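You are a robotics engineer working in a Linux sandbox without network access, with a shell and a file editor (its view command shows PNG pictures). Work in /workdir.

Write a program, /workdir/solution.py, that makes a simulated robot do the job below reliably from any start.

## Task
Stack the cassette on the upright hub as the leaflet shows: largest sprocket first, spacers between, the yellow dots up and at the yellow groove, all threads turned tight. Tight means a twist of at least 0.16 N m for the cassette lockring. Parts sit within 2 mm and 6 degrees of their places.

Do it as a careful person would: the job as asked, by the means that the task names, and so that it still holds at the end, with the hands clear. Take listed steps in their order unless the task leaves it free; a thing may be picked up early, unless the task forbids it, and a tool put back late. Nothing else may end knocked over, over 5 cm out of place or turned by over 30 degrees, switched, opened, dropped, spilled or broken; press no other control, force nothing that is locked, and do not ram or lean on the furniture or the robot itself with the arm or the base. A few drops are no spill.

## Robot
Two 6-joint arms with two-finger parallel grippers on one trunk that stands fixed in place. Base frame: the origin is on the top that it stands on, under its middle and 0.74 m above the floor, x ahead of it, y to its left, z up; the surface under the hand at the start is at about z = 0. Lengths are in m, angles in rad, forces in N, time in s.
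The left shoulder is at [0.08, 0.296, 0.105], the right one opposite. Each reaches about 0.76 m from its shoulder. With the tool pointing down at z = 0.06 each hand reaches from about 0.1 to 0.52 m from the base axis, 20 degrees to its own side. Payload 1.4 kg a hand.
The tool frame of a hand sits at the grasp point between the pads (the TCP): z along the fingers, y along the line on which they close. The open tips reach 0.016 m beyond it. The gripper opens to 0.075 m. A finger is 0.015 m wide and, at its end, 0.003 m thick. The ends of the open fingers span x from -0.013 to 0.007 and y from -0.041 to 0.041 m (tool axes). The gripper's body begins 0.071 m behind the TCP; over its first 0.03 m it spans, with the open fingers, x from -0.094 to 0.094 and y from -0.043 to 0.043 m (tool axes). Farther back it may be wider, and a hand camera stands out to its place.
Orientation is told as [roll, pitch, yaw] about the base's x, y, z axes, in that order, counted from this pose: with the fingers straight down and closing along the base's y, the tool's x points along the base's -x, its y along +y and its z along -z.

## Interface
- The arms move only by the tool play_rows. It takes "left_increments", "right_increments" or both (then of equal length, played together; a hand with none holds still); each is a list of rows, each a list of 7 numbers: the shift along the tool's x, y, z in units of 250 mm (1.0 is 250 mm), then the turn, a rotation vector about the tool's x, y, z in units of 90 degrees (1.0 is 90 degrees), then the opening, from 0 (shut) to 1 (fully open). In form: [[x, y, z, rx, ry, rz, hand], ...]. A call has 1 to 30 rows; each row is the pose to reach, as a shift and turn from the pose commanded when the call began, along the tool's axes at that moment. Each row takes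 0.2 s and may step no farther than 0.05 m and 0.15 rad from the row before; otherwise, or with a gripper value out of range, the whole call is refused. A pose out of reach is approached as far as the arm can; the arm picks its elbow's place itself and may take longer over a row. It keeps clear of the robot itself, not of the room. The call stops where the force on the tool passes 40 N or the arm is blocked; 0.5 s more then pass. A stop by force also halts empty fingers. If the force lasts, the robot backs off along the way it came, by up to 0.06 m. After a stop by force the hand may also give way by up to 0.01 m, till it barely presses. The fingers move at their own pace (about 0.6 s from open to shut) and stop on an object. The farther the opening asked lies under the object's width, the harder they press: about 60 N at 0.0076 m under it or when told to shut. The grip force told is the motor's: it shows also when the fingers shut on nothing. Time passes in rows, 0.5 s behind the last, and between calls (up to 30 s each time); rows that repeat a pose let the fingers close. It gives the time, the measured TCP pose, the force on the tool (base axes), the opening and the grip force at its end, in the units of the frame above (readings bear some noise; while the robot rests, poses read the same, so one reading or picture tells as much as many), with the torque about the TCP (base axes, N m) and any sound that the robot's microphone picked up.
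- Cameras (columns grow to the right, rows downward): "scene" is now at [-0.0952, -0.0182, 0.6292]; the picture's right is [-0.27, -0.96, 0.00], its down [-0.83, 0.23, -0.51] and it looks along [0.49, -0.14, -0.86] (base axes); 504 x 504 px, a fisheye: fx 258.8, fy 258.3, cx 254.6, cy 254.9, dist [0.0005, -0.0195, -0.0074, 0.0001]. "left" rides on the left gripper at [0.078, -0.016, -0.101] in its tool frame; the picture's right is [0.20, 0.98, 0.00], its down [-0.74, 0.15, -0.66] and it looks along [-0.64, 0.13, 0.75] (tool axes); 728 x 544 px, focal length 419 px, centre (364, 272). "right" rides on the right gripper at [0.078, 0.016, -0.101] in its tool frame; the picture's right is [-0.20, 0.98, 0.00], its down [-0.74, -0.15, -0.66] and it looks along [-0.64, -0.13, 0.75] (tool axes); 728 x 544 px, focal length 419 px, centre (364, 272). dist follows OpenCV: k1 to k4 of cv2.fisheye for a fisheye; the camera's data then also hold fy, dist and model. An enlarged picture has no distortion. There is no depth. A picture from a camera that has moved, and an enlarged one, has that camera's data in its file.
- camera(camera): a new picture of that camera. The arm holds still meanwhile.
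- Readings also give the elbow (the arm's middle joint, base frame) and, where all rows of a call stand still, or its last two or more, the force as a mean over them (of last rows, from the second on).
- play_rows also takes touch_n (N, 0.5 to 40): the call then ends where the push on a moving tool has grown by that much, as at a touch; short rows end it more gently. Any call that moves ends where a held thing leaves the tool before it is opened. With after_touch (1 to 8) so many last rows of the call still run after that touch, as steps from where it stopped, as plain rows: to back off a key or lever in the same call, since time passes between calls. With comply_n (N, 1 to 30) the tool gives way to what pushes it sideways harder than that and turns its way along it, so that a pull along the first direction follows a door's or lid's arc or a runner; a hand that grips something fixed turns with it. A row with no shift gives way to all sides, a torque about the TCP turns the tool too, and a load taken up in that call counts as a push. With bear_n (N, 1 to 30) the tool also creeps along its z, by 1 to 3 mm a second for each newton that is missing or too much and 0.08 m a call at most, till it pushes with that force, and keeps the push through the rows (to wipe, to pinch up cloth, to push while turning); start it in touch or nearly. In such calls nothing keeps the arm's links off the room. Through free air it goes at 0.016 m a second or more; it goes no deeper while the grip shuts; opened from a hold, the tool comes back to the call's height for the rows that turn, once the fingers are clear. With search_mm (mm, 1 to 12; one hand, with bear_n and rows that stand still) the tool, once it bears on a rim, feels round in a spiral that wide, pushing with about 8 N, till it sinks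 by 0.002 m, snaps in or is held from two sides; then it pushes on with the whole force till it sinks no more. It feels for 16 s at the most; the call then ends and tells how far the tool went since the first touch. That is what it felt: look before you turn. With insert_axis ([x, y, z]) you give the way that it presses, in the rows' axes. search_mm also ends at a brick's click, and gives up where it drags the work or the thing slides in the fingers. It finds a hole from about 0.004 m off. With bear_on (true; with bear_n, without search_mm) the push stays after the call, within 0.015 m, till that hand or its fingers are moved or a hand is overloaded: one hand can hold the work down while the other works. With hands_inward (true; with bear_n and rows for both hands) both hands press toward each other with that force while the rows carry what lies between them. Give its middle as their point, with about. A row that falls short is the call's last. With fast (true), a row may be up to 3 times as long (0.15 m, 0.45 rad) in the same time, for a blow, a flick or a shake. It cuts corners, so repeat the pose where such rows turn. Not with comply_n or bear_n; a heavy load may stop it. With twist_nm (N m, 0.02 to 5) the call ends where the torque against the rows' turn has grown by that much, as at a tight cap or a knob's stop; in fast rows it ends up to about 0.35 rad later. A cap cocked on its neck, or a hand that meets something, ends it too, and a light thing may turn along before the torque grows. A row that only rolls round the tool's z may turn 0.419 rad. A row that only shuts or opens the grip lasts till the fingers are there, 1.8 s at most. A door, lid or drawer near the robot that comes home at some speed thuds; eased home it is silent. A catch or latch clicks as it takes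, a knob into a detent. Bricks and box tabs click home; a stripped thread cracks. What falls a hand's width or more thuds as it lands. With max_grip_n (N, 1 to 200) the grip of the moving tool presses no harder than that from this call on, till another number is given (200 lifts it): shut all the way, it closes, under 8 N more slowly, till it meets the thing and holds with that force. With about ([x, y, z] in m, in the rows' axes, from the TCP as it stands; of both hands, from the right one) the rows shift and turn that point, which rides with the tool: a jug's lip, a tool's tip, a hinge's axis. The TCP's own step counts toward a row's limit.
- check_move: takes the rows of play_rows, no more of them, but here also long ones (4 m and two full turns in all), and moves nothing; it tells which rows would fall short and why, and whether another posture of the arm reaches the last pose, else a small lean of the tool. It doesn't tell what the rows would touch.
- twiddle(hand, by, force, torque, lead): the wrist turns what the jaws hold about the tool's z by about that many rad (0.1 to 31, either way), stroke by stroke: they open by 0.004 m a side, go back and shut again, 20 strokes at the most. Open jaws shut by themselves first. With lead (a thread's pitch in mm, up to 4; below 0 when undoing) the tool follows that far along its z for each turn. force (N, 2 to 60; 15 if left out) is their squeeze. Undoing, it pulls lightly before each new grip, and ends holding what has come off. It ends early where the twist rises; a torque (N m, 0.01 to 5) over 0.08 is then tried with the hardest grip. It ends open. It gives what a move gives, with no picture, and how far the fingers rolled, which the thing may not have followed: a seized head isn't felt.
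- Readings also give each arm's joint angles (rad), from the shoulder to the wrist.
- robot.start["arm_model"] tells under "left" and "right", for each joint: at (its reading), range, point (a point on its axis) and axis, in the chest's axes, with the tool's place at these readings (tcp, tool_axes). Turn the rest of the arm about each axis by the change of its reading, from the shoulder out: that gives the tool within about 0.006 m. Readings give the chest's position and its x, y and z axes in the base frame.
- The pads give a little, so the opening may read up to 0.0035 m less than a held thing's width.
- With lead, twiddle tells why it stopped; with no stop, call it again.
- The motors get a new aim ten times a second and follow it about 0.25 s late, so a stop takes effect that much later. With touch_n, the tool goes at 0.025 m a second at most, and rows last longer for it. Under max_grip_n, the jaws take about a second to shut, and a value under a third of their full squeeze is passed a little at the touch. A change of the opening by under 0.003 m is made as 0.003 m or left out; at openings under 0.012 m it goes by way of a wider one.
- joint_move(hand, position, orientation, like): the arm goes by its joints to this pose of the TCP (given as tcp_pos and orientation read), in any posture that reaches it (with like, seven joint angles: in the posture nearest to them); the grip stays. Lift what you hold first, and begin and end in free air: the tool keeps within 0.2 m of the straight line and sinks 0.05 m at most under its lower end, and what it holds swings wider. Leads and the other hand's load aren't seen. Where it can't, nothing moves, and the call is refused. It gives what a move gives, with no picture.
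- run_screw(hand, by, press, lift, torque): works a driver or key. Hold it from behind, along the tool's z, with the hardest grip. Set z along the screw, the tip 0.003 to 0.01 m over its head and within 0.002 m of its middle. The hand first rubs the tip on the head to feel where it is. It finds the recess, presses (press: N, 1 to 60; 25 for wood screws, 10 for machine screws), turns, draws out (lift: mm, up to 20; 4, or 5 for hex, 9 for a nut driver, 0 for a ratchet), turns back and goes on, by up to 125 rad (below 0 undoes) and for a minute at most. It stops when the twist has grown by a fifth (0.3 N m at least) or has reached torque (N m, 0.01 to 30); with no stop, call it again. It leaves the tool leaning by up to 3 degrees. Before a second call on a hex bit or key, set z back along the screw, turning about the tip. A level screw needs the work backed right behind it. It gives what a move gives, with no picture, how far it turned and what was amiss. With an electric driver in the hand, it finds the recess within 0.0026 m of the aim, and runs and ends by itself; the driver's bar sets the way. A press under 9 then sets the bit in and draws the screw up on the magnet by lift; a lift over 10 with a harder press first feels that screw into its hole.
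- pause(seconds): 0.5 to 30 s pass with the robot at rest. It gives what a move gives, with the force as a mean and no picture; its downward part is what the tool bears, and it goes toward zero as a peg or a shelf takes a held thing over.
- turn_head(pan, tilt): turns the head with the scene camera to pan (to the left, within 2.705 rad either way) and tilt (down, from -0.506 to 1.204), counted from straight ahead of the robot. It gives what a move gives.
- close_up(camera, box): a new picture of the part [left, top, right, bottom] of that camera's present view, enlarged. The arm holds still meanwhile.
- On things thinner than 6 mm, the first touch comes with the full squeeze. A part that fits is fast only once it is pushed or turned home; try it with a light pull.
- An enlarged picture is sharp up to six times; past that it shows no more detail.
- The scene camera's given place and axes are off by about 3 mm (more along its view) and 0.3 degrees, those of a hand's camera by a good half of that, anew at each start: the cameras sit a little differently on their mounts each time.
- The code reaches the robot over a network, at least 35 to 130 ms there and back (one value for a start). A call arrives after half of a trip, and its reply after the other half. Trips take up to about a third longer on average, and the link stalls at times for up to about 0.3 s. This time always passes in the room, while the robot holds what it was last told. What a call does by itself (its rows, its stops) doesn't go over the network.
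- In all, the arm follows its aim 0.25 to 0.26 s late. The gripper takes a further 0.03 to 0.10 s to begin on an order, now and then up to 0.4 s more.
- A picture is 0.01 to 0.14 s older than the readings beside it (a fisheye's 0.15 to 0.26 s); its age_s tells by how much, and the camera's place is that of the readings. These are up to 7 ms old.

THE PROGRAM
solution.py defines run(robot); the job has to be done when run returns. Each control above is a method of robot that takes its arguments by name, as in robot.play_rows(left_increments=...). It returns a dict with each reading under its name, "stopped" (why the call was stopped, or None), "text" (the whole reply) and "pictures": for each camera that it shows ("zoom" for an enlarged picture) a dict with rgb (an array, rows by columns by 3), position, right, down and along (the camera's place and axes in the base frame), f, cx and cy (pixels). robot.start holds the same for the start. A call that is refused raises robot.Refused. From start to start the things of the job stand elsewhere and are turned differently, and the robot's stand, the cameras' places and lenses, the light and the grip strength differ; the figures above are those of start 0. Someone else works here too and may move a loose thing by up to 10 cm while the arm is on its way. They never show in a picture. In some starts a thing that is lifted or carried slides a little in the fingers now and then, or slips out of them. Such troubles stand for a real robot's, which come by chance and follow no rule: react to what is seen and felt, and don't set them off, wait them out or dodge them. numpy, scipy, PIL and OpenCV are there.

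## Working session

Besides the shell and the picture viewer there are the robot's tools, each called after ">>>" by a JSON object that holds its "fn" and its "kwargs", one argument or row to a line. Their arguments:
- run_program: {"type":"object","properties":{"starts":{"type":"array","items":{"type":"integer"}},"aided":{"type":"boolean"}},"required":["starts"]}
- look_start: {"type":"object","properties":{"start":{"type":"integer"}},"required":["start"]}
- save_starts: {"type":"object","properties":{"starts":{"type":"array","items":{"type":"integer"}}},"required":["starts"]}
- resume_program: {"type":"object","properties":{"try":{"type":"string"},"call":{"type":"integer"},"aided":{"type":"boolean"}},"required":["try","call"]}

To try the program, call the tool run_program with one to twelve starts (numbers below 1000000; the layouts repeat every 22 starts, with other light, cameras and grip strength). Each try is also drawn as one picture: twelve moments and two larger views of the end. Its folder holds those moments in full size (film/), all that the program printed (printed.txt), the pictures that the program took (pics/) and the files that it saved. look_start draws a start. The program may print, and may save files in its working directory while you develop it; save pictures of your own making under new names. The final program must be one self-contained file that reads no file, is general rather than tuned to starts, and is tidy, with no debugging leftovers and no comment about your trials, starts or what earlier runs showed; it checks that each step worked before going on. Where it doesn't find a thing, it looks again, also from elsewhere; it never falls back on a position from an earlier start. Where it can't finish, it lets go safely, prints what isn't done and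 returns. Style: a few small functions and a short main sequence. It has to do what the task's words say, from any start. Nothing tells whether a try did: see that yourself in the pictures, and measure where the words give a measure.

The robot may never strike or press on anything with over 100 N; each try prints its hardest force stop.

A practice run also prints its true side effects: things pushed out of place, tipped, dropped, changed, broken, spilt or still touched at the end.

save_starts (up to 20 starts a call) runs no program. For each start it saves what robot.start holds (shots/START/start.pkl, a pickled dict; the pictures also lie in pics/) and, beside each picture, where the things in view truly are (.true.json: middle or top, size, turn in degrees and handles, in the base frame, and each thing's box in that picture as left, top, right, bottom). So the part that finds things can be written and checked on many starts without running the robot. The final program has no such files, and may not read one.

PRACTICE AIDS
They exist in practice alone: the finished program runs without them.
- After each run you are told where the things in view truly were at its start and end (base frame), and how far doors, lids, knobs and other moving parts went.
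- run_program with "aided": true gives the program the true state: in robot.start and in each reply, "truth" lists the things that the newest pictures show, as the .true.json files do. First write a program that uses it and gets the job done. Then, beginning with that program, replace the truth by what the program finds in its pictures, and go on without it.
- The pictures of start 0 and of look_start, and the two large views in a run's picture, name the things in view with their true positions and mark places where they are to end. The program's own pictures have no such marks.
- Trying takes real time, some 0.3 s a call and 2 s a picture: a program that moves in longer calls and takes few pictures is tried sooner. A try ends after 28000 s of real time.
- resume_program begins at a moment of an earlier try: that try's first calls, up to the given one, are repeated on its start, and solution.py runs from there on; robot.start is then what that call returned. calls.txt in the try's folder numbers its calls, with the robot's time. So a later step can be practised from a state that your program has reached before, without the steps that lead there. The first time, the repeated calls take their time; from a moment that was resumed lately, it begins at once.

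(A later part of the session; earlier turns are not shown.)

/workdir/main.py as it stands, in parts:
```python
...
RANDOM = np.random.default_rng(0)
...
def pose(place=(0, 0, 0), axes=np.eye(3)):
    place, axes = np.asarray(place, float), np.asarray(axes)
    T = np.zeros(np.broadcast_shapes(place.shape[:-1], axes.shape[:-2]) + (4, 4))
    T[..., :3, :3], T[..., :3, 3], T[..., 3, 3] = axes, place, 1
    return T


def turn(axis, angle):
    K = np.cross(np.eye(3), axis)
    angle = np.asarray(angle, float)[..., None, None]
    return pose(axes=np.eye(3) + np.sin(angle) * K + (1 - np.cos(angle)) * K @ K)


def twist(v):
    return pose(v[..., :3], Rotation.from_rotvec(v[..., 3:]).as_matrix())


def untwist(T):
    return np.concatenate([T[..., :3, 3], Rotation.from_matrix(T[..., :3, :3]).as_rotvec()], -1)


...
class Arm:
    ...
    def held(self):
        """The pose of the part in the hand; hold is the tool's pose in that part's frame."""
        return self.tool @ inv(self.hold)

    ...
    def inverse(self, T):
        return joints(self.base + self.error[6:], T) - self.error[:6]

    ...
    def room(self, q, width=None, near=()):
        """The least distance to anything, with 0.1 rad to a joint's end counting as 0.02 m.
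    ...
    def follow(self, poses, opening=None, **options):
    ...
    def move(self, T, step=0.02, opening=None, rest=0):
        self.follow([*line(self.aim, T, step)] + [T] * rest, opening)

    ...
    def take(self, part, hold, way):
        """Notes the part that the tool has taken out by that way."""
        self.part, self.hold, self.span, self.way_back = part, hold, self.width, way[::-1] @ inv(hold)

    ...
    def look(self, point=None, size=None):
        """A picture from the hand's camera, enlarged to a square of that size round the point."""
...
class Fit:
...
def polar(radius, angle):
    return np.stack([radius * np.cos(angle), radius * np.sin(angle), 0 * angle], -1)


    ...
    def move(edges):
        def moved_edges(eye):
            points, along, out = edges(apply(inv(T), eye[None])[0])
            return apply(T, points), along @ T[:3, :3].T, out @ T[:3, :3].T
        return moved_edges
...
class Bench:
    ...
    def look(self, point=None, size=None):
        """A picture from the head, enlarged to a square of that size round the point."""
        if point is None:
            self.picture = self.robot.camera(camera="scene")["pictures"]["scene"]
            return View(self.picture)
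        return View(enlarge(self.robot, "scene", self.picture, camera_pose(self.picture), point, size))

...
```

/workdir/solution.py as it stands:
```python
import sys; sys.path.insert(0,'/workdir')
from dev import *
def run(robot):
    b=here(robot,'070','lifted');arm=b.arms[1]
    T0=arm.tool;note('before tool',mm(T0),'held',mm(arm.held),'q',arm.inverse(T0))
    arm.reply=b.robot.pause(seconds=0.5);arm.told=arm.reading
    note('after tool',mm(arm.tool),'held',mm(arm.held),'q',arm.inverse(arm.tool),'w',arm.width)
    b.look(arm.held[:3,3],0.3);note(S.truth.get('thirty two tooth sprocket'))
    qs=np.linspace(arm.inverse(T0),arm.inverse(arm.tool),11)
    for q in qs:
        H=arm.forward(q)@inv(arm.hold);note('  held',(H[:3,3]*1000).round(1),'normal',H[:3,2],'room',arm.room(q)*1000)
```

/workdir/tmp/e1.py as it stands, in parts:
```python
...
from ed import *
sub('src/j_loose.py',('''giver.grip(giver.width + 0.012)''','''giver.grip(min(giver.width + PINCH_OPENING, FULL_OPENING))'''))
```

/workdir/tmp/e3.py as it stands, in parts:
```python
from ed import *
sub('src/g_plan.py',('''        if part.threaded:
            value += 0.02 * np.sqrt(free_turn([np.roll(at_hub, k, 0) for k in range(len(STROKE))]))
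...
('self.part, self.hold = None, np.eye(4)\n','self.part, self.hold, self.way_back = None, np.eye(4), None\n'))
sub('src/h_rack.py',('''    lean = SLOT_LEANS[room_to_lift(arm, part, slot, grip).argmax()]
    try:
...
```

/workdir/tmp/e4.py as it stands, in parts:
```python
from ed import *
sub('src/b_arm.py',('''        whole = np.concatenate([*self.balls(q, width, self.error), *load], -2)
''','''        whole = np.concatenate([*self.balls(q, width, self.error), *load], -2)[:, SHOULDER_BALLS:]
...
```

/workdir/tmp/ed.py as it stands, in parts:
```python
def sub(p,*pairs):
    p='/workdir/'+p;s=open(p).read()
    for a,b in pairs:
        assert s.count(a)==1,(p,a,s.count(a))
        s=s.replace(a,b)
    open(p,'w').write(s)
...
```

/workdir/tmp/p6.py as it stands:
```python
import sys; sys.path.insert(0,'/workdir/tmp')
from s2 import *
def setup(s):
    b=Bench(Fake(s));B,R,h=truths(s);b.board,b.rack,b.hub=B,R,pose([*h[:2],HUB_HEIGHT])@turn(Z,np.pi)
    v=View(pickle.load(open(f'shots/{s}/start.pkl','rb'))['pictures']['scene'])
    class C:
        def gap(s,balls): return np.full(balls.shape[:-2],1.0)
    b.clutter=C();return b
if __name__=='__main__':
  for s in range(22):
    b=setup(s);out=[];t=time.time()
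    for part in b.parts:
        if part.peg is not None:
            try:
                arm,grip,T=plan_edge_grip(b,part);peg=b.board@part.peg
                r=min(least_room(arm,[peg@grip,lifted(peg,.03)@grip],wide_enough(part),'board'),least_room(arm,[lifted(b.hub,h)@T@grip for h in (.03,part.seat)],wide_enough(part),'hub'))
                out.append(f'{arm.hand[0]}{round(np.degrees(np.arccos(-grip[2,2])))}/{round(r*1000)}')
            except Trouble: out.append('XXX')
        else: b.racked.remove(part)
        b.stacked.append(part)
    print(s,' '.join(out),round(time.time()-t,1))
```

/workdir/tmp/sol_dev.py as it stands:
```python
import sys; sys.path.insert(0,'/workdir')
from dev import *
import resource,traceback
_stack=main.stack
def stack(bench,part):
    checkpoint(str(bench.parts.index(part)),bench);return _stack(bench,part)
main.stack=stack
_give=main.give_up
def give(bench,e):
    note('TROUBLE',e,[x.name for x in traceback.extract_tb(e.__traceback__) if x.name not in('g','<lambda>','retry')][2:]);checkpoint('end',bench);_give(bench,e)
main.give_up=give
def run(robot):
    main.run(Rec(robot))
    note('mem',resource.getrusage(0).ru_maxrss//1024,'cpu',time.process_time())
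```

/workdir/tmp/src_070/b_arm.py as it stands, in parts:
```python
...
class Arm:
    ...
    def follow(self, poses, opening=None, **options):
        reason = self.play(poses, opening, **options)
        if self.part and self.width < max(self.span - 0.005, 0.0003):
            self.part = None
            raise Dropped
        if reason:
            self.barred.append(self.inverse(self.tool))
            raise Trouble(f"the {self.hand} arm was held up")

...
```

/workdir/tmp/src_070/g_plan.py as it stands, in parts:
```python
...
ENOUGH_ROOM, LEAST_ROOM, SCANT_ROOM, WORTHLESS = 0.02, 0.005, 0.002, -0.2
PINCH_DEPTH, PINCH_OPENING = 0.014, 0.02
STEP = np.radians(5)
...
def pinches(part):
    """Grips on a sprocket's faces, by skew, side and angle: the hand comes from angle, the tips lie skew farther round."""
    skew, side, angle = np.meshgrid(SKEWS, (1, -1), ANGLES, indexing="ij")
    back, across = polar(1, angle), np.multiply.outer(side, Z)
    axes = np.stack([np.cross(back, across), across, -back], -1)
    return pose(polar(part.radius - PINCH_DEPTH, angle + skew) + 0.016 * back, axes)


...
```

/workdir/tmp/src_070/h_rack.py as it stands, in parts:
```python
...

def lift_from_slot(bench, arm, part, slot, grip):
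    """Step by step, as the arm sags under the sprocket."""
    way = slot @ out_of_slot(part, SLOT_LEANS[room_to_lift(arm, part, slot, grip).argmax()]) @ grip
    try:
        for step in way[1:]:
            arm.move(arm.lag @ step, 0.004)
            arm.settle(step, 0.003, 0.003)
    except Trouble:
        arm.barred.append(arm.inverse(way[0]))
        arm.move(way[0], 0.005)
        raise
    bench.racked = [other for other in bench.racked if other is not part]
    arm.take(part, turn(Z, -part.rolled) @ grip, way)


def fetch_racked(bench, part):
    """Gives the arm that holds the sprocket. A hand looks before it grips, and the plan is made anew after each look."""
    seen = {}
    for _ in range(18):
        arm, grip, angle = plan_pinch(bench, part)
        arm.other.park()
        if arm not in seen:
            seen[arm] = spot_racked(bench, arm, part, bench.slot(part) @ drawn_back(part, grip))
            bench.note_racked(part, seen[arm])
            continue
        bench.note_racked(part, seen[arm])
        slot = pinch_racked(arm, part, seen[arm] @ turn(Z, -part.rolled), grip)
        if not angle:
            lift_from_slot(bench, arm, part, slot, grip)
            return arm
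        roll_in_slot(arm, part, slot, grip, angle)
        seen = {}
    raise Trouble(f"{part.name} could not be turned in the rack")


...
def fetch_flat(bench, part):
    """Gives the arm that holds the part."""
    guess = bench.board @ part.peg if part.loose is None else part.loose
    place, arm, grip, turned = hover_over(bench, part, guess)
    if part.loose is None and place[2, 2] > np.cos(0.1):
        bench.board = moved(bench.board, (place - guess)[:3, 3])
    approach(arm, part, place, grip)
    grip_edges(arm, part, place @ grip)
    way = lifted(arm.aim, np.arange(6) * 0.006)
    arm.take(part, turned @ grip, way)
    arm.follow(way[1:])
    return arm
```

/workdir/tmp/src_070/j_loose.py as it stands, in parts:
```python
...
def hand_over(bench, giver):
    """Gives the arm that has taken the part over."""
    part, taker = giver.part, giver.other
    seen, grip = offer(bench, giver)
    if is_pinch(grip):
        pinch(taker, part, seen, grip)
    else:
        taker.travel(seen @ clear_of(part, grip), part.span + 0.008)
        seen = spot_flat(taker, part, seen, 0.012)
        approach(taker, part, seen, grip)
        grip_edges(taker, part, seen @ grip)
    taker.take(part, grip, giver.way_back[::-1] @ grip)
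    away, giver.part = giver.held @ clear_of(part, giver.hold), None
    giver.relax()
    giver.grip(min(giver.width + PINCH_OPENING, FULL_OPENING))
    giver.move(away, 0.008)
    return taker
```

```bash
cd /workdir
python3 - <<'E'
import sys; sys.path.insert(0,'tmp')
from ed import *
sub('src/g_plan.py',
('PINCH_DEPTH, PINCH_OPENING = 0.014, 0.02','PINCH_OPENING = 0.02'),
('''    return pose(polar(part.radius - PINCH_DEPTH, angle + skew) + 0.016 * back, axes)''',
'''    depth = np.clip(0.3 * part.radius, 0.014, 0.02)
    return pose(polar(part.radius - depth, angle + skew) + 0.016 * back, axes)'''))
sub('src/h_rack.py',
('''    arm.take(part, turn(Z, -part.rolled) @ grip, way)
''','''    arm.take(part, turn(Z, -part.rolled) @ grip, way)


def rise_from_rack(arm):
    """Takes the held sprocket's foot straight up, so that it can't catch on the rack; the hand tips as its wrist needs."""
    foot = pose(arm.held[:3, 3] - arm.part.radius * Z)
    moves = np.c_[np.tile(0.03 * Z, (1000, 1)), RANDOM.normal(0, 0.2, (1000, 3))]
    ways = foot @ twist(moves[:, None] * np.linspace(0.25, 1, 4)[:, None]) @ inv(foot) @ arm.tool
    rooms = np.minimum(arm.room(arm.inverse(ways)), ENOUGH_ROOM)
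    value = rooms.mean(1) + rooms.min(1) - 0.01 * norm(moves[:, 3:], axis=1)
    if rooms[value.argmax()].min() > 0:
        arm.follow(arm.lag @ ways[value.argmax()])
'''),
('''            lift_from_slot(bench, arm, part, slot, grip)
            return arm
''','''            lift_from_slot(bench, arm, part, slot, grip)
            return rise_from_rack(arm)
'''),
('''    """Gives the arm that holds the sprocket. A hand looks before it grips, and the plan is made anew after each look."""
    seen = {}
    for _ in range(18):''','''    """A hand looks before it grips, and the plan is made anew after each look."""
    seen = {}
    for _ in range(30):'''),
('''    """Gives the arm that holds the part."""
    guess = bench.board''','''    guess = bench.board'''),
('''    arm.follow(way[1:])
    return arm
''','''    arm.follow(way[1:])
'''))
sub('src/j_loose.py',('''    """Gives the arm that has taken the part over."""
''',''),('''    giver.move(away, 0.008)
    return taker
''','''    giver.move(away, 0.008)
'''))
E
python3 build.py; cat tmp/j6.py; cat tmp/dry.py
```

```text
import sys; sys.path.insert(0,'/workdir/tmp')
from dry import *
from multiprocessing import Pool
def job(a):
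    s,mode,j4=a
    main.SLOT_LEANS=(0,) if mode==0 else (0,0.12,-0.12)
    b=prep(s,j4);o=[]
    for part in b.parts:
        if part.peg is None and part.teeth>=28:
            n=0
            try:
                for _ in range(6):
                    arm,grip,ang=plan_pinch(b,part)
                    if not ang: break
                    part.rolled+=ang;n+=1
                hold=turn(Z,-part.rolled)@grip
                rl=room_to_lift(arm,part,b.slot(part),grip)
                back=-grip[:3,2];tip=(grip@pose(0.016*Z))[:3,3];sk=np.degrees(wrap(np.arctan2(tip[1],tip[0])-np.arctan2(back[1],back[0])))
                o.append(f'{arm.hand[0]}{n} k{sk:.0f} h{1000*room_at_hub(b,arm,part,hold):.0f} l{1000*rl.max():.0f}{"*" if rl.argmax() else ""}')
            except Trouble as e: o.append('X')
        if part in b.racked: b.racked.remove(part)
        b.stacked.append(part)
    return s,o
if __name__=='__main__':
    with Pool(2) as p:
        R=[p.map(job,[(s,int(l),0) for s in range(22)]) for l in sys.argv[1:]]
    for rs in zip(*R): print(rs[0],' || '.join(' | '.join(r[1]) for r in rs))
"""dry run of the motion planning: python3 tmp/dry.py j4deg layouts..."""
import sys; sys.path.insert(0,'/workdir/tmp')
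from p6 import *
import main,traceback,glob,os
class Dummy:
    def __init__(s,*a): s.place=pose([0,0,.6]);s.picture=None
    def find(s,mark,model,guess,*a,**k): return Fit(guess,0.9,np.eye(6)*1e8) 
    def at_height(s,T,h): return T
    def fit(s,model,T,*a): return Fit(T,0.9,np.eye(6)*1e8)
def home(b):
    for a in b.arms: a.barred=[]
    for a in b.arms:
        a.part=None;a.told=links(a.base,np.array(PARKED[a.hand]))[-1];T=a.told@DOWN
        b.robot.r[a.hand+'_tcp_pos']=T[:3,3];b.robot.r[a.hand+'_orientation']=Rotation.from_matrix(T[:3,:3]).as_euler('xyz')
    for a in b.arms: a.reply=b.robot.r
def prep(s,j4):
    f=sorted(glob.glob(f'/workdir/runs/*_start{s}/ck_0.pkl'))
    b=setup(s);b.robot.r['text']=''
    if f:
        try: o=pickle.load(open(f[-1],'rb'))[2];b.clutter=o.clutter
        except Exception: pass
    for a in b.arms: a.error[3]=np.radians(j4)
    home(b)
    return b
if __name__=='__main__':
  j4=float(sys.argv[1]);out=[]
  main.Arm.look=lambda *a,**k:Dummy();main.Bench.look=lambda *a,**k:Dummy()
  main.seen_pinch=lambda arm,looks,*a:(out.append('H') if len(looks)==1 else 0,arm.hold)[1]
  main.is_seated=lambda b,p:True
  main.by_dot=lambda v,p,T,*a:T
  main.find_loose=lambda *a:None
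  _ho=main.hand_over
  main.hand_over=lambda *a:(out.append('@'),_ho(*a))[1]
  main.feel_rim=lambda *a:0.0016
  main.retry=lambda n,step,rec:step()
  _roll=main.roll_in_slot
  def roll(arm,*a): out.append('~');return _roll(arm,*a)
  main.roll_in_slot=roll
  _grip=main.Arm.grip
  def grip(self,opening,**k):
    _grip(self,opening,**k)
    if opening==0: self.reply[self.hand+'_gripper_width']=cur[0];self.opening=cur[0]
  main.Arm.grip=grip
  for nm in ('put_on_pinched','put_on_by_edge'):
    def w(f):
        def g(b,arm,*a): out.append(arm.hand[0]);return f(b,arm,*a)
        return g
    setattr(main,nm,w(getattr(main,nm)))
  def st(b,arm):
    main.line_up(b,arm);main.lower(arm,b.hub,0.008)
    span=free_turn(room_at_hub(b,arm,arm.part,turn(Z,-STROKE)@arm.hold))
    out.append(f'lock {arm.hand[0]} {np.degrees(span):.0f} lean{np.degrees(np.arccos(-arm.hold[2,2])):.0f}');main.stroke(b,arm)
  main.start_thread=st
  main.tighten=lambda b,arm:main.let_go(arm,0.023)
  for s in map(int,sys.argv[2:] or range(22)):
    t=time.time();del out[:]
    b=prep(s,j4)
    for part in b.parts:
        cur=[0.0012 if part.peg is None else 2*part.radius-0.001];out.append(' ')
        try: stack(b,part)
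        except Trouble as e:
            out.append(f'[{part.name}: {e} @{[x.name for x in traceback.extract_tb(e.__traceback__)][2:]}]')
            if part in b.racked: b.racked.remove(part)
            if part not in b.stacked: b.stacked.append(part)
            home(b)
    print(s,''.join(out),f'rows {b.robot.rows} {time.time()-t:.0f}s',flush=True)
```

```bash
cd /workdir && (OMP_NUM_THREADS=1 timeout 560 python3 tmp/dry.py 0 0 1 2 3 4 5 6 7 8 9 10 > tmp/d1.txt 2>&1 & OMP_NUM_THREADS=1 timeout 560 python3 tmp/dry.py 0 11 12 13 14 15 16 17 18 19 20 21 > tmp/d2.txt 2>&1; wait); cat tmp/d1.txt tmp/d2.txt | cut -c1-260
```

```text
Traceback (most recent call last):
  File "/workdir/tmp/dry.py", line 60, in <module>
    try: stack(b,part)
         ~~~~~^^^^^^^^
  File "/workdir/main.py", line 1736, in stack
    fetch(bench, part)
    ~~~~~^^^^^^^^^^^^^
  File "/workdir/main.py", line 1688, in fetch
    retry(5, lambda: (fetch_racked if part.peg is None and part.loose is None else fetch_flat)(bench, part),
    ~~~~~^^^^^^^^^^^^^^^^^^^^^^^^^^^^^^^^^^^^^^^^^^^^^^^^^^^^^^^^^^^^^^^^^^^^^^^^^^^^^^^^^^^^^^^^^^^^^^^^^^^
  File "/workdir/tmp/dry.py", line 35, in <lambda>
    main.retry=lambda n,step,rec:step()
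                                 ~~~~^^
  File "/workdir/main.py", line 1688, in <lambda>
    retry(5, lambda: (fetch_racked if part.peg is None and part.loose is None else fetch_flat)(bench, part),
                     ~~~~~~~~~~~~~~~~~~~~~~~~~~~~~~~~~~~~~~~~~~~~~~~~~~~~~~~~~~~~~~~~~~~~~~~~~^^^^^^^^^^^^^
  File "/workdir/main.py", line 1268, in fetch_racked
    return rise_from_rack(arm)
  File "/workdir/main.py", line 1247, in rise_from_rack
    ways = foot @ twist(moves[:, None] * np.linspace(0.25, 1, 4)[:, None]) @ inv(foot) @ arm.tool
                  ~~~~~^^^^^^^^^^^^^^^^^^^^^^^^^^^^^^^^^^^^^^^^^^^^^^^^^^^
  File "/workdir/main.py", line 49, in twist
    return pose(v[..., :3], Rotation.from_rotvec(v[..., 3:]).as_matrix())
                            ~~~~~~~~~~~~~~~~~~~~^^^^^^^^^^^^
  File "scipy/spatial/transform/_rotation.pyx", line 1280, in scipy.spatial.transform._rotation.Rotation.from_rotvec
ValueError: Expected `rot_vec` to have shape (3,) or (N, 3), got (1000, 4, 3)
Traceback (most recent call last):
  File "/workdir/tmp/dry.py", line 60, in <module>
    try: stack(b,part)
         ~~~~~^^^^^^^^
  File "/workdir/main.py", line 1736, in stack
    fetch(bench, part)
    ~~~~~^^^^^^^^^^^^^
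  File "/workdir/main.py", line 1688, in fetch
    retry(5, lambda: (fetch_racked if part.peg is None and part.loose is None else fetch_flat)(bench, part),
    ~~~~~^^^^^^^^^^^^^^^^^^^^^^^^^^^^^^^^^^^^^^^^^^^^^^^^^^^^^^^^^^^^^^^^^^^^^^^^^^^^^^^^^^^^^^^^^^^^^^^^^^^
  File "/workdir/tmp/dry.py", line 35, in <lambda>
    main.retry=lambda n,step,rec:step()
                                 ~~~~^^
  File "/workdir/main.py", line 1688, in <lambda>
    retry(5, lambda: (fetch_racked if part.peg is None and part.loose is None else fetch_flat)(bench, part),
                     ~~~~~~~~~~~~~~~~~~~~~~~~~~~~~~~~~~~~~~~~~~~~~~~~~~~~~~~~~~~~~~~~~~~~~~~~~^^^^^^^^^^^^^
  File "/workdir/main.py", line 1268, in fetch_racked
    return rise_from_rack(arm)
  File "/workdir/main.py", line 1247, in rise_from_rack
    ways = foot @ twist(moves[:, None] * np.linspace(0.25, 1, 4)[:, None]) @ inv(foot) @ arm.tool
                  ~~~~~^^^^^^^^^^^^^^^^^^^^^^^^^^^^^^^^^^^^^^^^^^^^^^^^^^^
  File "/workdir/main.py", line 49, in twist
    return pose(v[..., :3], Rotation.from_rotvec(v[..., 3:]).as_matrix())
                            ~~~~~~~~~~~~~~~~~~~~^^^^^^^^^^^^
  File "scipy/spatial/transform/_rotation.pyx", line 1280, in scipy.spatial.transform._rotation.Rotation.from_rotvec
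ValueError: Expected `rot_vec` to have shape (3,) or (N, 3), got (1000, 4, 3)
```

```bash
cd /workdir && python3 - <<'E'
import sys; sys.path.insert(0,'tmp')
from ed import *
sub('src/h_rack.py',
('''    ways = foot @ twist(moves[:, None] * np.linspace(0.25, 1, 4)[:, None]) @ inv(foot) @ arm.tool
    rooms = np.minimum(arm.room(arm.inverse(ways)), ENOUGH_ROOM)
    value = rooms.mean(1) + rooms.min(1) - 0.01 * norm(moves[:, 3:], axis=1)
    if rooms[value.argmax()].min() > 0:
        arm.follow(arm.lag @ ways[value.argmax()])
''','''    ways = np.array([foot @ twist(share * moves) @ inv(foot) @ arm.tool for share in (0.25, 0.5, 0.75, 1)])
    rooms = np.minimum(arm.room(arm.inverse(ways)), ENOUGH_ROOM)
    chosen = np.argmax(rooms.mean(0) + rooms.min(0) - 0.01 * norm(moves[:, 3:], axis=1))
    if rooms[:, chosen].min() > 0:
        arm.follow(arm.lag @ ways[:, chosen])
'''))
sub('src/b_arm.py',
('''        if self.part and self.width < max(self.span - 0.005, 0.0003):''','''        if self.part and ("left the tool" in reason or self.width < max(self.span - 0.005, 0.0002)):'''))
sub('tmp/dry.py',("  _roll=main.roll_in_slot\n","""  _rise=main.rise_from_rack
  def rise(arm):
    T=arm.tool;_rise(arm);out.append(f'({1000*arm.room(arm.inverse(arm.tool)):.0f},{np.degrees(norm(untwist(inv(T)@arm.tool)[3:])):.0f})' if arm.part.teeth>=32 else '')
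  main.rise_from_rack=rise
  _roll=main.roll_in_slot
"""))
E
python3 build.py; (OMP_NUM_THREADS=1 timeout 570 python3 tmp/dry.py 0 0 1 2 3 4 5 6 7 8 9 10 > tmp/d1.txt 2>&1 & OMP_NUM_THREADS=1 timeout 570 python3 tmp/dry.py 0 11 12 13 14 15 16 17 18 19 20 21 > tmp/d2.txt 2>&1; wait); cat tmp/d1.txt tmp/d2.txt | cut -c1-260
```

```text
0  (17,8)l r (21,6)l r l r l r l r l r l r r r l r r lock r 90 lean30 rows 3632 63s
1  ~(22,6)r r ~(15,14)r r ~~l r ~l r ~l r ~l r ~l r r r r r r lock r 110 lean25 rows 3987 64s
2  ~(25,3)r r (21,7)l r l r l r l r l r l r l r r r r lock r 90 lean25 rows 3701 71s
3  (20,7)l r ~(21,7)l r ~l r l r l r l r l r r r r r r lock r 110 lean25 rows 3673 47s
4  ~~~~~~(22,4)l r ~(21,4)l r ~l r ~l r l r l r l r r r r r r lock r 110 lean25 rows 3853 48s
5  ~(22,5)l r ~(23,4)l r ~l r l r l r l r l r r r r r r lock r 110 lean25 rows 3677 45s
6  ~(21,7)l r ~(21,4)l r l r l r l r l r l r r r r r r lock r 110 lean25 rows 3593 42s
7  ~(24,2)l r ~(21,4)l r ~l r ~l r ~l r ~l r ~l r r r r r r lock r 110 lean25 rows 3800 55s
8  ~(19,5)l r ~(21,3)l r ~l r ~l r l r ~l r ~l r r r r r r lock r 110 lean25 rows 3766 48s
9  (15,2)l l (19,8)l l l r l r l r l r l r l r l r l lock r 70 lean35 rows 3827 64s
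11  ~(21,6)l r ~(21,5)l r ~l r ~l r ~l r l r l r r r r r r lock r 110 lean25 rows 3809 49s
12  (19,7)l r (20,8)l r l r l r l r l r l r r r r r r lock r 110 lean25 rows 3511 43s
13  ~~~~(23,3)r r (21,6)l r l r l r l r l r l r l r r r r lock r 110 lean25 rows 3745 51s
14  ~(20,4)l r ~(21,4)l r ~l r l r l r l r l r r r r r r lock r 110 lean25 rows 3676 49s
15  ~(25,3)l r ~(27,2)l r ~l r ~l r ~l r ~l r ~l r r r r r r lock r 110 lean25 rows 3955 53s
16  (23,4)r r (26,1)r r r r r r ~~l r ~~l r ~~lH r r r r r r lock r 100 lean25 rows 3667 58s
17  (21,6)l r ~(25,3)l r l r l r l r ~l r ~l r r r r r r lock r 90 lean25 rows 3646 44s
18  ~(25,2)l r ~(23,5)l r ~l r ~l r ~l r ~l r ~l r r r r r r lock r 110 lean25 rows 3851 48s
19  ~(23,4)l r ~(20,4)l r ~l r l r l r l r l r r r r r r lock r 110 lean25 rows 3660 45s
20  ~~(20,3)r r (21,16)l r l r l r ~l r l r l r l r l r r lock r 90 lean25 rows 3793 48s
21  ~(20,4)l r ~(20,4)l r ~l r ~l r ~l r ~l r ~l r l r r r r lock r 110 lean25 rows 3869 49s
```

```bash
cd /workdir && cp tmp/sol_dev.py solution.py
```

```text
(no output)
```

>>> {"fn": "run_program", "kwargs": {
  "starts": [400,401,402,403,404,405,406,407,408,409]
}}

```text
start 400: the program ran to its end; ended at 1810 s after 905 calls; force stops 0; side effects: none; picture: runs/075_start400/film.png
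truly, at the start (base frame, m): thirty six tooth sprocket middle [0.39, -0.043, 0.086], turned 59.0 degrees; sprocket spacer middle [0.343, -0.355, 0.027], turned -92.0 degrees; thirty two tooth sprocket middle [0.357, -0.023, 0.078], turned 59.0 degrees; twenty eight tooth sprocket middle [0.324, -0.003, 0.07], turned 59.0 degrees; sprocket spacer middle [0.337, -0.499, 0.027], turned -92.0 degrees; twenty four tooth sprocket middle [0.291, 0.016, 0.062], turned 59.0 degrees; sprocket spacer middle [0.334, -0.571, 0.027], turned -92.0 degrees; twenty one tooth sprocket middle [0.258, 0.036, 0.056], turned 59.0 degrees; sprocket spacer middle [0.332, -0.643, 0.027], turned -92.0 degrees; eighteen tooth sprocket middle [0.225, 0.056, 0.05], turned 59.0 degrees; sprocket spacer middle [0.272, -0.388, 0.027], turned -92.0 degrees; sixteen tooth sprocket middle [0.193, 0.075, 0.046], turned 59.0 degrees; sprocket spacer middle [0.269, -0.46, 0.027], turned -92.0 degrees; fourteen tooth sprocket middle [0.191, -0.361, 0.025], turned -92.0 degrees; sprocket spacer middle [0.266, -0.532, 0.027], turned -92.0 degrees; twelve tooth sprocket middle [0.187, -0.451, 0.025], turned -92.0 degrees
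truly, at the end (base frame, m): thirty six tooth sprocket middle [0.31, -0.185, 0.126], turned -90.0 degrees; thirty two tooth sprocket middle [0.31, -0.185, 0.13], turned -90.0 degrees; twenty eight tooth sprocket middle [0.31, -0.185, 0.134], turned -90.0 degrees; twenty four tooth sprocket middle [0.31, -0.185, 0.138], turned -90.0 degrees; sprocket spacer middle [0.31, -0.185, 0.155], turned -39.0 degrees; twenty one tooth sprocket middle [0.31, -0.185, 0.142], turned -90.0 degrees; sprocket spacer middle [0.31, -0.185, 0.159], turned -41.0 degrees; eighteen tooth sprocket middle [0.31, -0.185, 0.145], turned -90.0 degrees; sixteen tooth sprocket middle [0.31, -0.185, 0.149], turned -90.0 degrees; fourteen tooth sprocket middle [0.31, -0.185, 0.153], turned -90.0 degrees; twelve tooth sprocket middle [0.31, -0.185, 0.157], turned -90.0 degrees; eleven tooth sprocket middle [0.31, -0.185, 0.161], turned -90.0 degrees; cassette lockring middle [0.31, -0.185, 0.163], turned 50.0 degrees
The cassette is stacked and the lockring is tight.

start 401: the program ran to its end; ended at 379 s after 244 calls; force stops 0; side effects: none; picture: runs/075_start401/film.png
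truly, at the start (base frame, m): thirty six tooth sprocket middle [0.415, 0.208, 0.086], turned 118.0 degrees; sprocket spacer middle [0.354, -0.196, 0.027], turned -84.0 degrees; thirty two tooth sprocket middle [0.381, 0.19, 0.078], turned 118.0 degrees; sprocket spacer middle [0.361, -0.268, 0.027], turned -84.0 degrees; twenty eight tooth sprocket middle [0.347, 0.172, 0.07], turned 118.0 degrees; sprocket spacer middle [0.368, -0.339, 0.027], turned -84.0 degrees; twenty four tooth sprocket middle [0.314, 0.154, 0.062], turned 118.0 degrees; sprocket spacer middle [0.375, -0.411, 0.027], turned -84.0 degrees; twenty one tooth sprocket middle [0.279, 0.136, 0.056], turned 118.0 degrees; sprocket spacer middle [0.382, -0.483, 0.027], turned -84.0 degrees; eighteen tooth sprocket middle [0.246, 0.118, 0.05], turned 118.0 degrees; sixteen tooth sprocket middle [0.212, 0.1, 0.046], turned 118.0 degrees; fourteen tooth sprocket middle [0.204, -0.223, 0.025], turned -84.0 degrees; twelve tooth sprocket middle [0.213, -0.312, 0.025], turned -84.0 degrees; cassette lockring middle [0.23, -0.482, 0.025], turned -84.0 degrees; amber reflector middle [0.35, 0.323, 0.039], turned -90.0 degrees
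truly, at the end (base frame, m): thirty six tooth sprocket middle [0.31, -0.085, 0.126], turned -90.0 degrees; sprocket spacer middle [0.354, -0.196, 0.027], turned -84.0 degrees; thirty two tooth sprocket middle [0.381, 0.19, 0.078], turned 118.0 degrees; sprocket spacer middle [0.362, -0.268, 0.027], turned -84.0 degrees; twenty eight tooth sprocket middle [0.347, 0.172, 0.07], turned 118.0 degrees; sprocket spacer middle [0.369, -0.339, 0.027], turned -84.0 degrees; twenty four tooth sprocket middle [0.314, 0.154, 0.062], turned 118.0 degrees; sprocket spacer middle [0.376, -0.411, 0.027], turned -84.0 degrees; twenty one tooth sprocket middle [0.279, 0.135, 0.057], turned 118.0 degrees; sprocket spacer middle [0.383, -0.483, 0.027], turned -84.0 degrees; eighteen tooth sprocket middle [0.246, 0.118, 0.051], turned 118.0 degrees; sprocket spacer middle [0.284, -0.222, 0.024], turned -62.0 degrees; sixteen tooth sprocket middle [0.212, 0.1, 0.047], turned 118.0 degrees; sprocket spacer middle [0.295, -0.31, 0.027], turned -84.0 degrees; fourteen tooth sprocket middle [0.204, -0.223, 0.025], turned -84.0 degrees; sprocket spacer middle [0.302, -0.382, 0.027], turned -84.0 degrees
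Stopped: no hand can pick up spacer 1. Not done: spacer 1 and all that comes after it.

start 402: the program ran to its end; ended at 1600 s after 812 calls; force stops 0; side effects: none; picture: runs/075_start402/film.png
truly, at the start (base frame, m): thirty six tooth sprocket middle [0.327, 0.131, 0.086], turned 94.0 degrees; sprocket spacer middle [0.39, -0.234, 0.027], turned -81.0 degrees; thirty two tooth sprocket middle [0.289, 0.128, 0.078], turned 94.0 degrees; sprocket spacer middle [0.401, -0.305, 0.027], turned -81.0 degrees; twenty eight tooth sprocket middle [0.251, 0.125, 0.07], turned 94.0 degrees; sprocket spacer middle [0.413, -0.376, 0.027], turned -81.0 degrees; twenty four tooth sprocket middle [0.212, 0.122, 0.062], turned 94.0 degrees; sprocket spacer middle [0.424, -0.447, 0.027], turned -81.0 degrees; twenty one tooth sprocket middle [0.174, 0.12, 0.056], turned 94.0 degrees; sprocket spacer middle [0.435, -0.518, 0.027], turned -81.0 degrees; eighteen tooth sprocket middle [0.136, 0.117, 0.05], turned 94.0 degrees; sprocket spacer middle [0.326, -0.28, 0.027], turned -81.0 degrees; sixteen tooth sprocket middle [0.098, 0.114, 0.046], turned 94.0 degrees; sprocket spacer middle [0.338, -0.351, 0.027], turned -81.0 degrees; fourteen tooth sprocket middle [0.242, -0.27, 0.025], turned -81.0 degrees; sprocket spacer middle [0.349, -0.423, 0.027], turned -81.0 degrees
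truly, at the end (base frame, m): thirty six tooth sprocket middle [0.31, -0.085, 0.126], turned -90.0 degrees; thirty two tooth sprocket middle [0.31, -0.085, 0.13], turned -89.0 degrees; twenty eight tooth sprocket middle [0.31, -0.085, 0.134], turned -89.0 degrees; twenty four tooth sprocket middle [0.31, -0.085, 0.138], turned -90.0 degrees; sprocket spacer middle [0.31, -0.085, 0.155], turned -21.0 degrees; twenty one tooth sprocket middle [0.31, -0.085, 0.142], turned -90.0 degrees; sprocket spacer middle [0.31, -0.085, 0.159], turned -21.0 degrees; eighteen tooth sprocket middle [0.31, -0.085, 0.145], turned -90.0 degrees; sixteen tooth sprocket middle [0.31, -0.085, 0.149], turned -90.0 degrees; fourteen tooth sprocket middle [0.31, -0.085, 0.153], turned -90.0 degrees; twelve tooth sprocket middle [0.31, -0.085, 0.157], turned -90.0 degrees; eleven tooth sprocket middle [0.31, -0.085, 0.161], turned -90.0 degrees; cassette lockring middle [0.31, -0.085, 0.163], turned 72.0 degrees
The cassette is stacked and the lockring is tight.

start 403: the program ran to its end; ended at 1617 s after 837 calls; force stops 0; side effects: none; picture: runs/075_start403/film.png
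truly, at the start (base frame, m): thirty six tooth sprocket middle [0.424, 0.043, 0.086], turned 102.0 degrees; sprocket spacer middle [0.34, -0.311, 0.027], turned -91.0 degrees; thirty two tooth sprocket middle [0.387, 0.035, 0.078], turned 102.0 degrees; sprocket spacer middle [0.339, -0.383, 0.027], turned -91.0 degrees; twenty eight tooth sprocket middle [0.349, 0.027, 0.07], turned 102.0 degrees; sprocket spacer middle [0.338, -0.455, 0.027], turned -91.0 degrees; twenty four tooth sprocket middle [0.312, 0.019, 0.062], turned 102.0 degrees; twenty one tooth sprocket middle [0.274, 0.011, 0.056], turned 102.0 degrees; eighteen tooth sprocket middle [0.237, 0.003, 0.05], turned 102.0 degrees; sixteen tooth sprocket middle [0.2, -0.005, 0.046], turned 102.0 degrees; fourteen tooth sprocket middle [0.188, -0.321, 0.025], turned -91.0 degrees; eleven tooth sprocket middle [0.186, -0.496, 0.026], turned -91.0 degrees; cassette lockring middle [0.184, -0.581, 0.025], turned -91.0 degrees; red pedal body middle [0.425, 0.275, 0.06], turned -90.0 degrees; bronze sleeve middle [0.35, 0.275, 0.053], turned -90.0 degrees; amber reflector middle [0.35, 0.327, 0.039], turned -90.0 degrees
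truly, at the end (base frame, m): thirty six tooth sprocket middle [0.31, -0.185, 0.126], turned -90.0 degrees; thirty two tooth sprocket middle [0.31, -0.185, 0.13], turned -90.0 degrees; twenty eight tooth sprocket middle [0.31, -0.185, 0.134], turned -90.0 degrees; twenty four tooth sprocket middle [0.31, -0.185, 0.138], turned -90.0 degrees; sprocket spacer middle [0.31, -0.185, 0.155], turned -30.0 degrees; twenty one tooth sprocket middle [0.31, -0.185, 0.142], turned -90.0 degrees; sprocket spacer middle [0.31, -0.185, 0.159], turned -30.0 degrees; eighteen tooth sprocket middle [0.31, -0.185, 0.145], turned -90.0 degrees; sixteen tooth sprocket middle [0.31, -0.185, 0.149], turned -90.0 degrees; fourteen tooth sprocket middle [0.31, -0.185, 0.153], turned -90.0 degrees; twelve tooth sprocket middle [0.31, -0.185, 0.157], turned -90.0 degrees; eleven tooth sprocket middle [0.31, -0.185, 0.161], turned -90.0 degrees; cassette lockring middle [0.31, -0.185, 0.163], turned 55.0 degrees
The cassette is stacked and the lockring is tight.

start 404: the program ran to its end; ended at 1674 s after 849 calls; force stops 0; side effects: none; picture: runs/075_start404/film.png
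truly, at the start (base frame, m): thirty six tooth sprocket middle [0.409, 0.187, 0.086], turned 119.0 degrees; sprocket spacer middle [0.397, -0.246, 0.027], turned -103.0 degrees; thirty two tooth sprocket middle [0.375, 0.168, 0.078], turned 119.0 degrees; sprocket spacer middle [0.381, -0.317, 0.027], turned -103.0 degrees; twenty eight tooth sprocket middle [0.342, 0.149, 0.07], turned 119.0 degrees; sprocket spacer middle [0.365, -0.387, 0.027], turned -103.0 degrees; twenty four tooth sprocket middle [0.309, 0.131, 0.062], turned 119.0 degrees; sprocket spacer middle [0.349, -0.457, 0.027], turned -103.0 degrees; twenty one tooth sprocket middle [0.275, 0.112, 0.056], turned 119.0 degrees; eighteen tooth sprocket middle [0.241, 0.093, 0.05], turned 119.0 degrees; sixteen tooth sprocket middle [0.208, 0.074, 0.046], turned 119.0 degrees; sprocket spacer middle [0.305, -0.336, 0.027], turned -103.0 degrees; fourteen tooth sprocket middle [0.246, -0.224, 0.025], turned -103.0 degrees; twelve tooth sprocket middle [0.226, -0.312, 0.025], turned -103.0 degrees; cassette lockring middle [0.189, -0.478, 0.025], turned -103.0 degrees; amber reflector middle [0.35, 0.323, 0.039], turned -90.0 degrees
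truly, at the end (base frame, m): thirty six tooth sprocket middle [0.31, -0.085, 0.126], turned -90.0 degrees; thirty two tooth sprocket middle [0.31, -0.085, 0.13], turned -90.0 degrees; twenty eight tooth sprocket middle [0.31, -0.085, 0.134], turned -90.0 degrees; twenty four tooth sprocket middle [0.31, -0.085, 0.138], turned -90.0 degrees; sprocket spacer middle [0.31, -0.085, 0.155], turned -40.0 degrees; twenty one tooth sprocket middle [0.31, -0.085, 0.142], turned -90.0 degrees; sprocket spacer middle [0.31, -0.085, 0.159], turned -19.0 degrees; eighteen tooth sprocket middle [0.31, -0.085, 0.145], turned -90.0 degrees; sixteen tooth sprocket middle [0.31, -0.085, 0.149], turned -90.0 degrees; fourteen tooth sprocket middle [0.31, -0.085, 0.153], turned -90.0 degrees; twelve tooth sprocket middle [0.31, -0.085, 0.157], turned -90.0 degrees; eleven tooth sprocket middle [0.31, -0.085, 0.161], turned -90.0 degrees; cassette lockring middle [0.31, -0.085, 0.163], turned 51.0 degrees
The cassette is stacked and the lockring is tight.

start 405: the program ran to its end; ended at 1936 s after 1033 calls; force stops 0; side effects: none; picture: runs/075_start405/film.png
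truly, at the start (base frame, m): thirty six tooth sprocket middle [0.506, 0.307, 0.086], turned 90.0 degrees; sprocket spacer middle [0.358, -0.055, 0.027], turned -91.0 degrees; thirty two tooth sprocket middle [0.467, 0.307, 0.078], turned 90.0 degrees; sprocket spacer middle [0.356, -0.127, 0.027], turned -91.0 degrees; twenty eight tooth sprocket middle [0.429, 0.307, 0.07], turned 90.0 degrees; sprocket spacer middle [0.354, -0.199, 0.027], turned -91.0 degrees; twenty four tooth sprocket middle [0.391, 0.307, 0.062], turned 90.0 degrees; sprocket spacer middle [0.352, -0.271, 0.027], turned -91.0 degrees; twenty one tooth sprocket middle [0.352, 0.308, 0.056], turned 90.0 degrees; sprocket spacer middle [0.351, -0.343, 0.027], turned -91.0 degrees; eighteen tooth sprocket middle [0.314, 0.308, 0.05], turned 90.0 degrees; sprocket spacer middle [0.287, -0.089, 0.027], turned -91.0 degrees; sixteen tooth sprocket middle [0.276, 0.308, 0.046], turned 90.0 degrees; sprocket spacer middle [0.285, -0.161, 0.027], turned -91.0 degrees; fourteen tooth sprocket middle [0.206, -0.063, 0.025], turned -91.0 degrees; sprocket spacer middle [0.283, -0.233, 0.027], turned -91.0 degrees
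truly, at the end (base frame, m): thirty six tooth sprocket middle [0.31, 0.115, 0.126], turned -90.0 degrees; thirty two tooth sprocket middle [0.31, 0.115, 0.13], turned -90.0 degrees; twenty eight tooth sprocket middle [0.31, 0.115, 0.134], turned -90.0 degrees; twenty four tooth sprocket middle [0.31, 0.115, 0.138], turned -90.0 degrees; sprocket spacer middle [0.31, 0.115, 0.155], turned -39.0 degrees; twenty one tooth sprocket middle [0.31, 0.115, 0.142], turned -90.0 degrees; sprocket spacer middle [0.31, 0.115, 0.158], turned -18.0 degrees; eighteen tooth sprocket middle [0.31, 0.115, 0.145], turned -90.0 degrees; sixteen tooth sprocket middle [0.31, 0.115, 0.149], turned -90.0 degrees; fourteen tooth sprocket middle [0.31, 0.115, 0.153], turned -90.0 degrees; twelve tooth sprocket middle [0.31, 0.115, 0.157], turned -90.0 degrees; eleven tooth sprocket middle [0.31, 0.115, 0.161], turned -90.0 degrees; cassette lockring middle [0.31, 0.115, 0.163], turned -68.0 degrees
The cassette is stacked and the lockring is tight.

start 406: the program ran to its end; ended at 1813 s after 799 calls; force stops 0; side effects: none; picture: runs/075_start406/film.png
truly, at the start (base frame, m): thirty six tooth sprocket middle [0.313, 0.044, 0.086], turned 102.0 degrees; sprocket spacer middle [0.329, -0.344, 0.027], turned -91.0 degrees; thirty two tooth sprocket middle [0.275, 0.036, 0.078], turned 102.0 degrees; sprocket spacer middle [0.328, -0.416, 0.027], turned -91.0 degrees; twenty eight tooth sprocket middle [0.238, 0.029, 0.07], turned 102.0 degrees; sprocket spacer middle [0.327, -0.488, 0.027], turned -91.0 degrees; twenty four tooth sprocket middle [0.201, 0.021, 0.062], turned 102.0 degrees; sprocket spacer middle [0.326, -0.56, 0.027], turned -91.0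 degrees; twenty one tooth sprocket middle [0.162, 0.013, 0.056], turned 102.0 degrees; sprocket spacer middle [0.325, -0.632, 0.027], turned -91.0 degrees; eighteen tooth sprocket middle [0.125, 0.005, 0.05], turned 102.0 degrees; sprocket spacer middle [0.259, -0.38, 0.027], turned -91.0 degrees; sixteen tooth sprocket middle [0.088, -0.003, 0.046], turned 102.0 degrees; sprocket spacer middle [0.258, -0.452, 0.027], turned -91.0 degrees; fourteen tooth sprocket middle [0.177, -0.354, 0.025], turned -91.0 degrees; sprocket spacer middle [0.257, -0.524, 0.027], turned -91.0 degrees
truly, at the end (base frame, m): thirty six tooth sprocket middle [0.31, -0.185, 0.126], turned -89.0 degrees; thirty two tooth sprocket middle [0.31, -0.185, 0.13], turned -90.0 degrees; sprocket spacer middle [0.31, -0.185, 0.147], turned -52.0 degrees; twenty eight tooth sprocket middle [0.31, -0.185, 0.134], turned -90.0 degrees; twenty four tooth sprocket middle [0.31, -0.185, 0.138], turned -90.0 degrees; twenty one tooth sprocket middle [0.31, -0.185, 0.142], turned -90.0 degrees; eighteen tooth sprocket middle [0.31, -0.185, 0.145], turned -90.0 degrees; sixteen tooth sprocket middle [0.089, -0.004, 0.046], turned 102.0 degrees; fourteen tooth sprocket middle [0.177, -0.354, 0.025], turned -91.0 degrees; twelve tooth sprocket middle [0.176, -0.444, 0.025], turned -91.0 degrees; eleven tooth sprocket middle [0.175, -0.529, 0.026], turned -91.0 degrees; sprocket board middle [0.2, 0.021, 0.014], turned -78.0 degrees; large pedal bearing middle [0.225, 0.275, 0.023], turned -90.0 degrees; amber reflector middle [0.35, 0.223, 0.039], turned -90.0 degrees; right pedal board middle [0.33, 0.275, 0.021], turned -90.0 degrees; bronze sleeve middle [0.35, 0.275, 0.053], turned -90.0 degrees
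Stopped: the 16 tooth sprocket does not go on the hub. Not done: the 16 tooth sprocket and all that comes after it.

start 407: the program ran to its end; ended at 1903 s after 993 calls; force stops 0; side effects: none; picture: runs/075_start407/film.png
truly, at the start (base frame, m): thirty six tooth sprocket middle [0.378, 0.181, 0.086], turned 95.0 degrees; sprocket spacer middle [0.393, -0.164, 0.027], turned -91.0 degrees; thirty two tooth sprocket middle [0.34, 0.178, 0.078], turned 95.0 degrees; sprocket spacer middle [0.392, -0.236, 0.027], turned -91.0 degrees; twenty eight tooth sprocket middle [0.301, 0.175, 0.07], turned 95.0 degrees; sprocket spacer middle [0.391, -0.308, 0.027], turned -91.0 degrees; twenty four tooth sprocket middle [0.263, 0.172, 0.062], turned 95.0 degrees; sprocket spacer middle [0.39, -0.38, 0.027], turned -91.0 degrees; twenty one tooth sprocket middle [0.224, 0.168, 0.056], turned 95.0 degrees; sprocket spacer middle [0.389, -0.452, 0.027], turned -91.0 degrees; eighteen tooth sprocket middle [0.187, 0.165, 0.05], turned 95.0 degrees; sprocket spacer middle [0.322, -0.199, 0.027], turned -91.0 degrees; sixteen tooth sprocket middle [0.149, 0.162, 0.046], turned 95.0 degrees; fourteen tooth sprocket middle [0.241, -0.174, 0.025], turned -91.0 degrees; sprocket spacer middle [0.32, -0.343, 0.027], turned -91.0 degrees; twelve tooth sprocket middle [0.24, -0.264, 0.025], turned -91.0 degrees
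truly, at the end (base frame, m): thirty six tooth sprocket middle [0.26, -0.035, 0.126], turned -91.0 degrees; thirty two tooth sprocket middle [0.26, -0.035, 0.13], turned -90.0 degrees; twenty eight tooth sprocket middle [0.26, -0.035, 0.134], turned -90.0 degrees; twenty four tooth sprocket middle [0.26, -0.035, 0.138], turned -90.0 degrees; sprocket spacer middle [0.26, -0.035, 0.155], turned -31.0 degrees; twenty one tooth sprocket middle [0.26, -0.035, 0.142], turned -90.0 degrees; sprocket spacer middle [0.261, -0.035, 0.159], turned -3.0 degrees; eighteen tooth sprocket middle [0.26, -0.035, 0.145], turned -90.0 degrees; sixteen tooth sprocket middle [0.26, -0.035, 0.149], turned -90.0 degrees; fourteen tooth sprocket middle [0.26, -0.035, 0.153], turned -90.0 degrees; twelve tooth sprocket middle [0.26, -0.035, 0.157], turned -90.0 degrees; eleven tooth sprocket middle [0.26, -0.035, 0.161], turned -90.0 degrees; cassette lockring middle [0.26, -0.035, 0.163], turned 70.0 degrees
The cassette is stacked and the lockring is tight.

start 408: the program ran to its end; ended at 1603 s after 811 calls; force stops 0; side effects: none; picture: runs/075_start408/film.png
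truly, at the start (base frame, m): thirty six tooth sprocket middle [0.316, 0.075, 0.086], turned 64.0 degrees; sprocket spacer middle [0.416, -0.262, 0.027], turned -109.0 degrees; thirty two tooth sprocket middle [0.282, 0.092, 0.078], turned 64.0 degrees; sprocket spacer middle [0.392, -0.33, 0.027], turned -109.0 degrees; twenty eight tooth sprocket middle [0.247, 0.109, 0.07], turned 64.0 degrees; sprocket spacer middle [0.368, -0.398, 0.027], turned -109.0 degrees; twenty four tooth sprocket middle [0.213, 0.125, 0.062], turned 64.0 degrees; sprocket spacer middle [0.344, -0.466, 0.027], turned -109.0 degrees; twenty one tooth sprocket middle [0.178, 0.142, 0.056], turned 64.0 degrees; eighteen tooth sprocket middle [0.144, 0.159, 0.05], turned 64.0 degrees; sprocket spacer middle [0.338, -0.273, 0.027], turned -109.0 degrees; sixteen tooth sprocket middle [0.11, 0.176, 0.046], turned 64.0 degrees; sprocket spacer middle [0.314, -0.341, 0.027], turned -109.0 degrees; fourteen tooth sprocket middle [0.269, -0.223, 0.025], turned -109.0 degrees; sprocket spacer middle [0.29, -0.409, 0.027], turned -109.0 degrees; twelve tooth sprocket middle [0.239, -0.308, 0.025], turned -109.0 degrees
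truly, at the end (base frame, m): thirty six tooth sprocket middle [0.31, -0.085, 0.126], turned -90.0 degrees; thirty two tooth sprocket middle [0.31, -0.085, 0.13], turned -90.0 degrees; twenty eight tooth sprocket middle [0.31, -0.085, 0.134], turned -90.0 degrees; twenty four tooth sprocket middle [0.31, -0.085, 0.138], turned -91.0 degrees; sprocket spacer middle [0.31, -0.085, 0.155], turned -40.0 degrees; twenty one tooth sprocket middle [0.31, -0.085, 0.142], turned -90.0 degrees; sprocket spacer middle [0.31, -0.085, 0.159], turned -18.0 degrees; eighteen tooth sprocket middle [0.31, -0.085, 0.145], turned -90.0 degrees; sixteen tooth sprocket middle [0.31, -0.085, 0.149], turned -90.0 degrees; fourteen tooth sprocket middle [0.31, -0.085, 0.153], turned -90.0 degrees; twelve tooth sprocket middle [0.31, -0.085, 0.157], turned -90.0 degrees; eleven tooth sprocket middle [0.31, -0.085, 0.161], turned -90.0 degrees; cassette lockring middle [0.31, -0.085, 0.163], turned 74.0 degrees
The cassette is stacked and the lockring is tight.

start 409: the program ran to its end; ended at 1706 s after 884 calls; force stops 0; side effects: none; picture: runs/075_start409/film.png
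truly, at the start (base frame, m): thirty six tooth sprocket middle [0.468, 0.111, 0.086], turned 71.0 degrees; thirty two tooth sprocket middle [0.432, 0.123, 0.078], turned 71.0 degrees; sprocket spacer middle [0.342, -0.309, 0.027], turned -79.0 degrees; twenty eight tooth sprocket middle [0.396, 0.136, 0.07], turned 71.0 degrees; sprocket spacer middle [0.355, -0.38, 0.027], turned -79.0 degrees; twenty four tooth sprocket middle [0.36, 0.149, 0.062], turned 71.0 degrees; sprocket spacer middle [0.369, -0.45, 0.027], turned -79.0 degrees; twenty one tooth sprocket middle [0.323, 0.162, 0.056], turned 71.0 degrees; sprocket spacer middle [0.383, -0.521, 0.027], turned -79.0 degrees; eighteen tooth sprocket middle [0.287, 0.174, 0.05], turned 71.0 degrees; sprocket spacer middle [0.266, -0.287, 0.027], turned -79.0 degrees; sixteen tooth sprocket middle [0.251, 0.187, 0.046], turned 71.0 degrees; sprocket spacer middle [0.28, -0.358, 0.027], turned -79.0 degrees; fourteen tooth sprocket middle [0.181, -0.279, 0.025], turned -79.0 degrees; sprocket spacer middle [0.294, -0.428, 0.027], turned -79.0 degrees; twelve tooth sprocket middle [0.198, -0.368, 0.025], turned -79.0 degrees
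truly, at the end (base frame, m): thirty six tooth sprocket middle [0.31, -0.085, 0.126], turned -89.0 degrees; thirty two tooth sprocket middle [0.31, -0.085, 0.13], turned -90.0 degrees; twenty eight tooth sprocket middle [0.31, -0.085, 0.134], turned -90.0 degrees; twenty four tooth sprocket middle [0.31, -0.085, 0.138], turned -90.0 degrees; sprocket spacer middle [0.31, -0.085, 0.155], turned -21.0 degrees; twenty one tooth sprocket middle [0.31, -0.085, 0.142], turned -90.0 degrees; sprocket spacer middle [0.31, -0.085, 0.159], turned -17.0 degrees; eighteen tooth sprocket middle [0.31, -0.085, 0.145], turned -90.0 degrees; sixteen tooth sprocket middle [0.31, -0.085, 0.149], turned -90.0 degrees; fourteen tooth sprocket middle [0.31, -0.085, 0.153], turned -90.0 degrees; twelve tooth sprocket middle [0.31, -0.085, 0.157], turned -90.0 degrees; eleven tooth sprocket middle [0.31, -0.085, 0.161], turned -90.0 degrees; cassette lockring middle [0.31, -0.085, 0.163], turned 70.0 degrees
The cassette is stacked and the lockring is tight.
```

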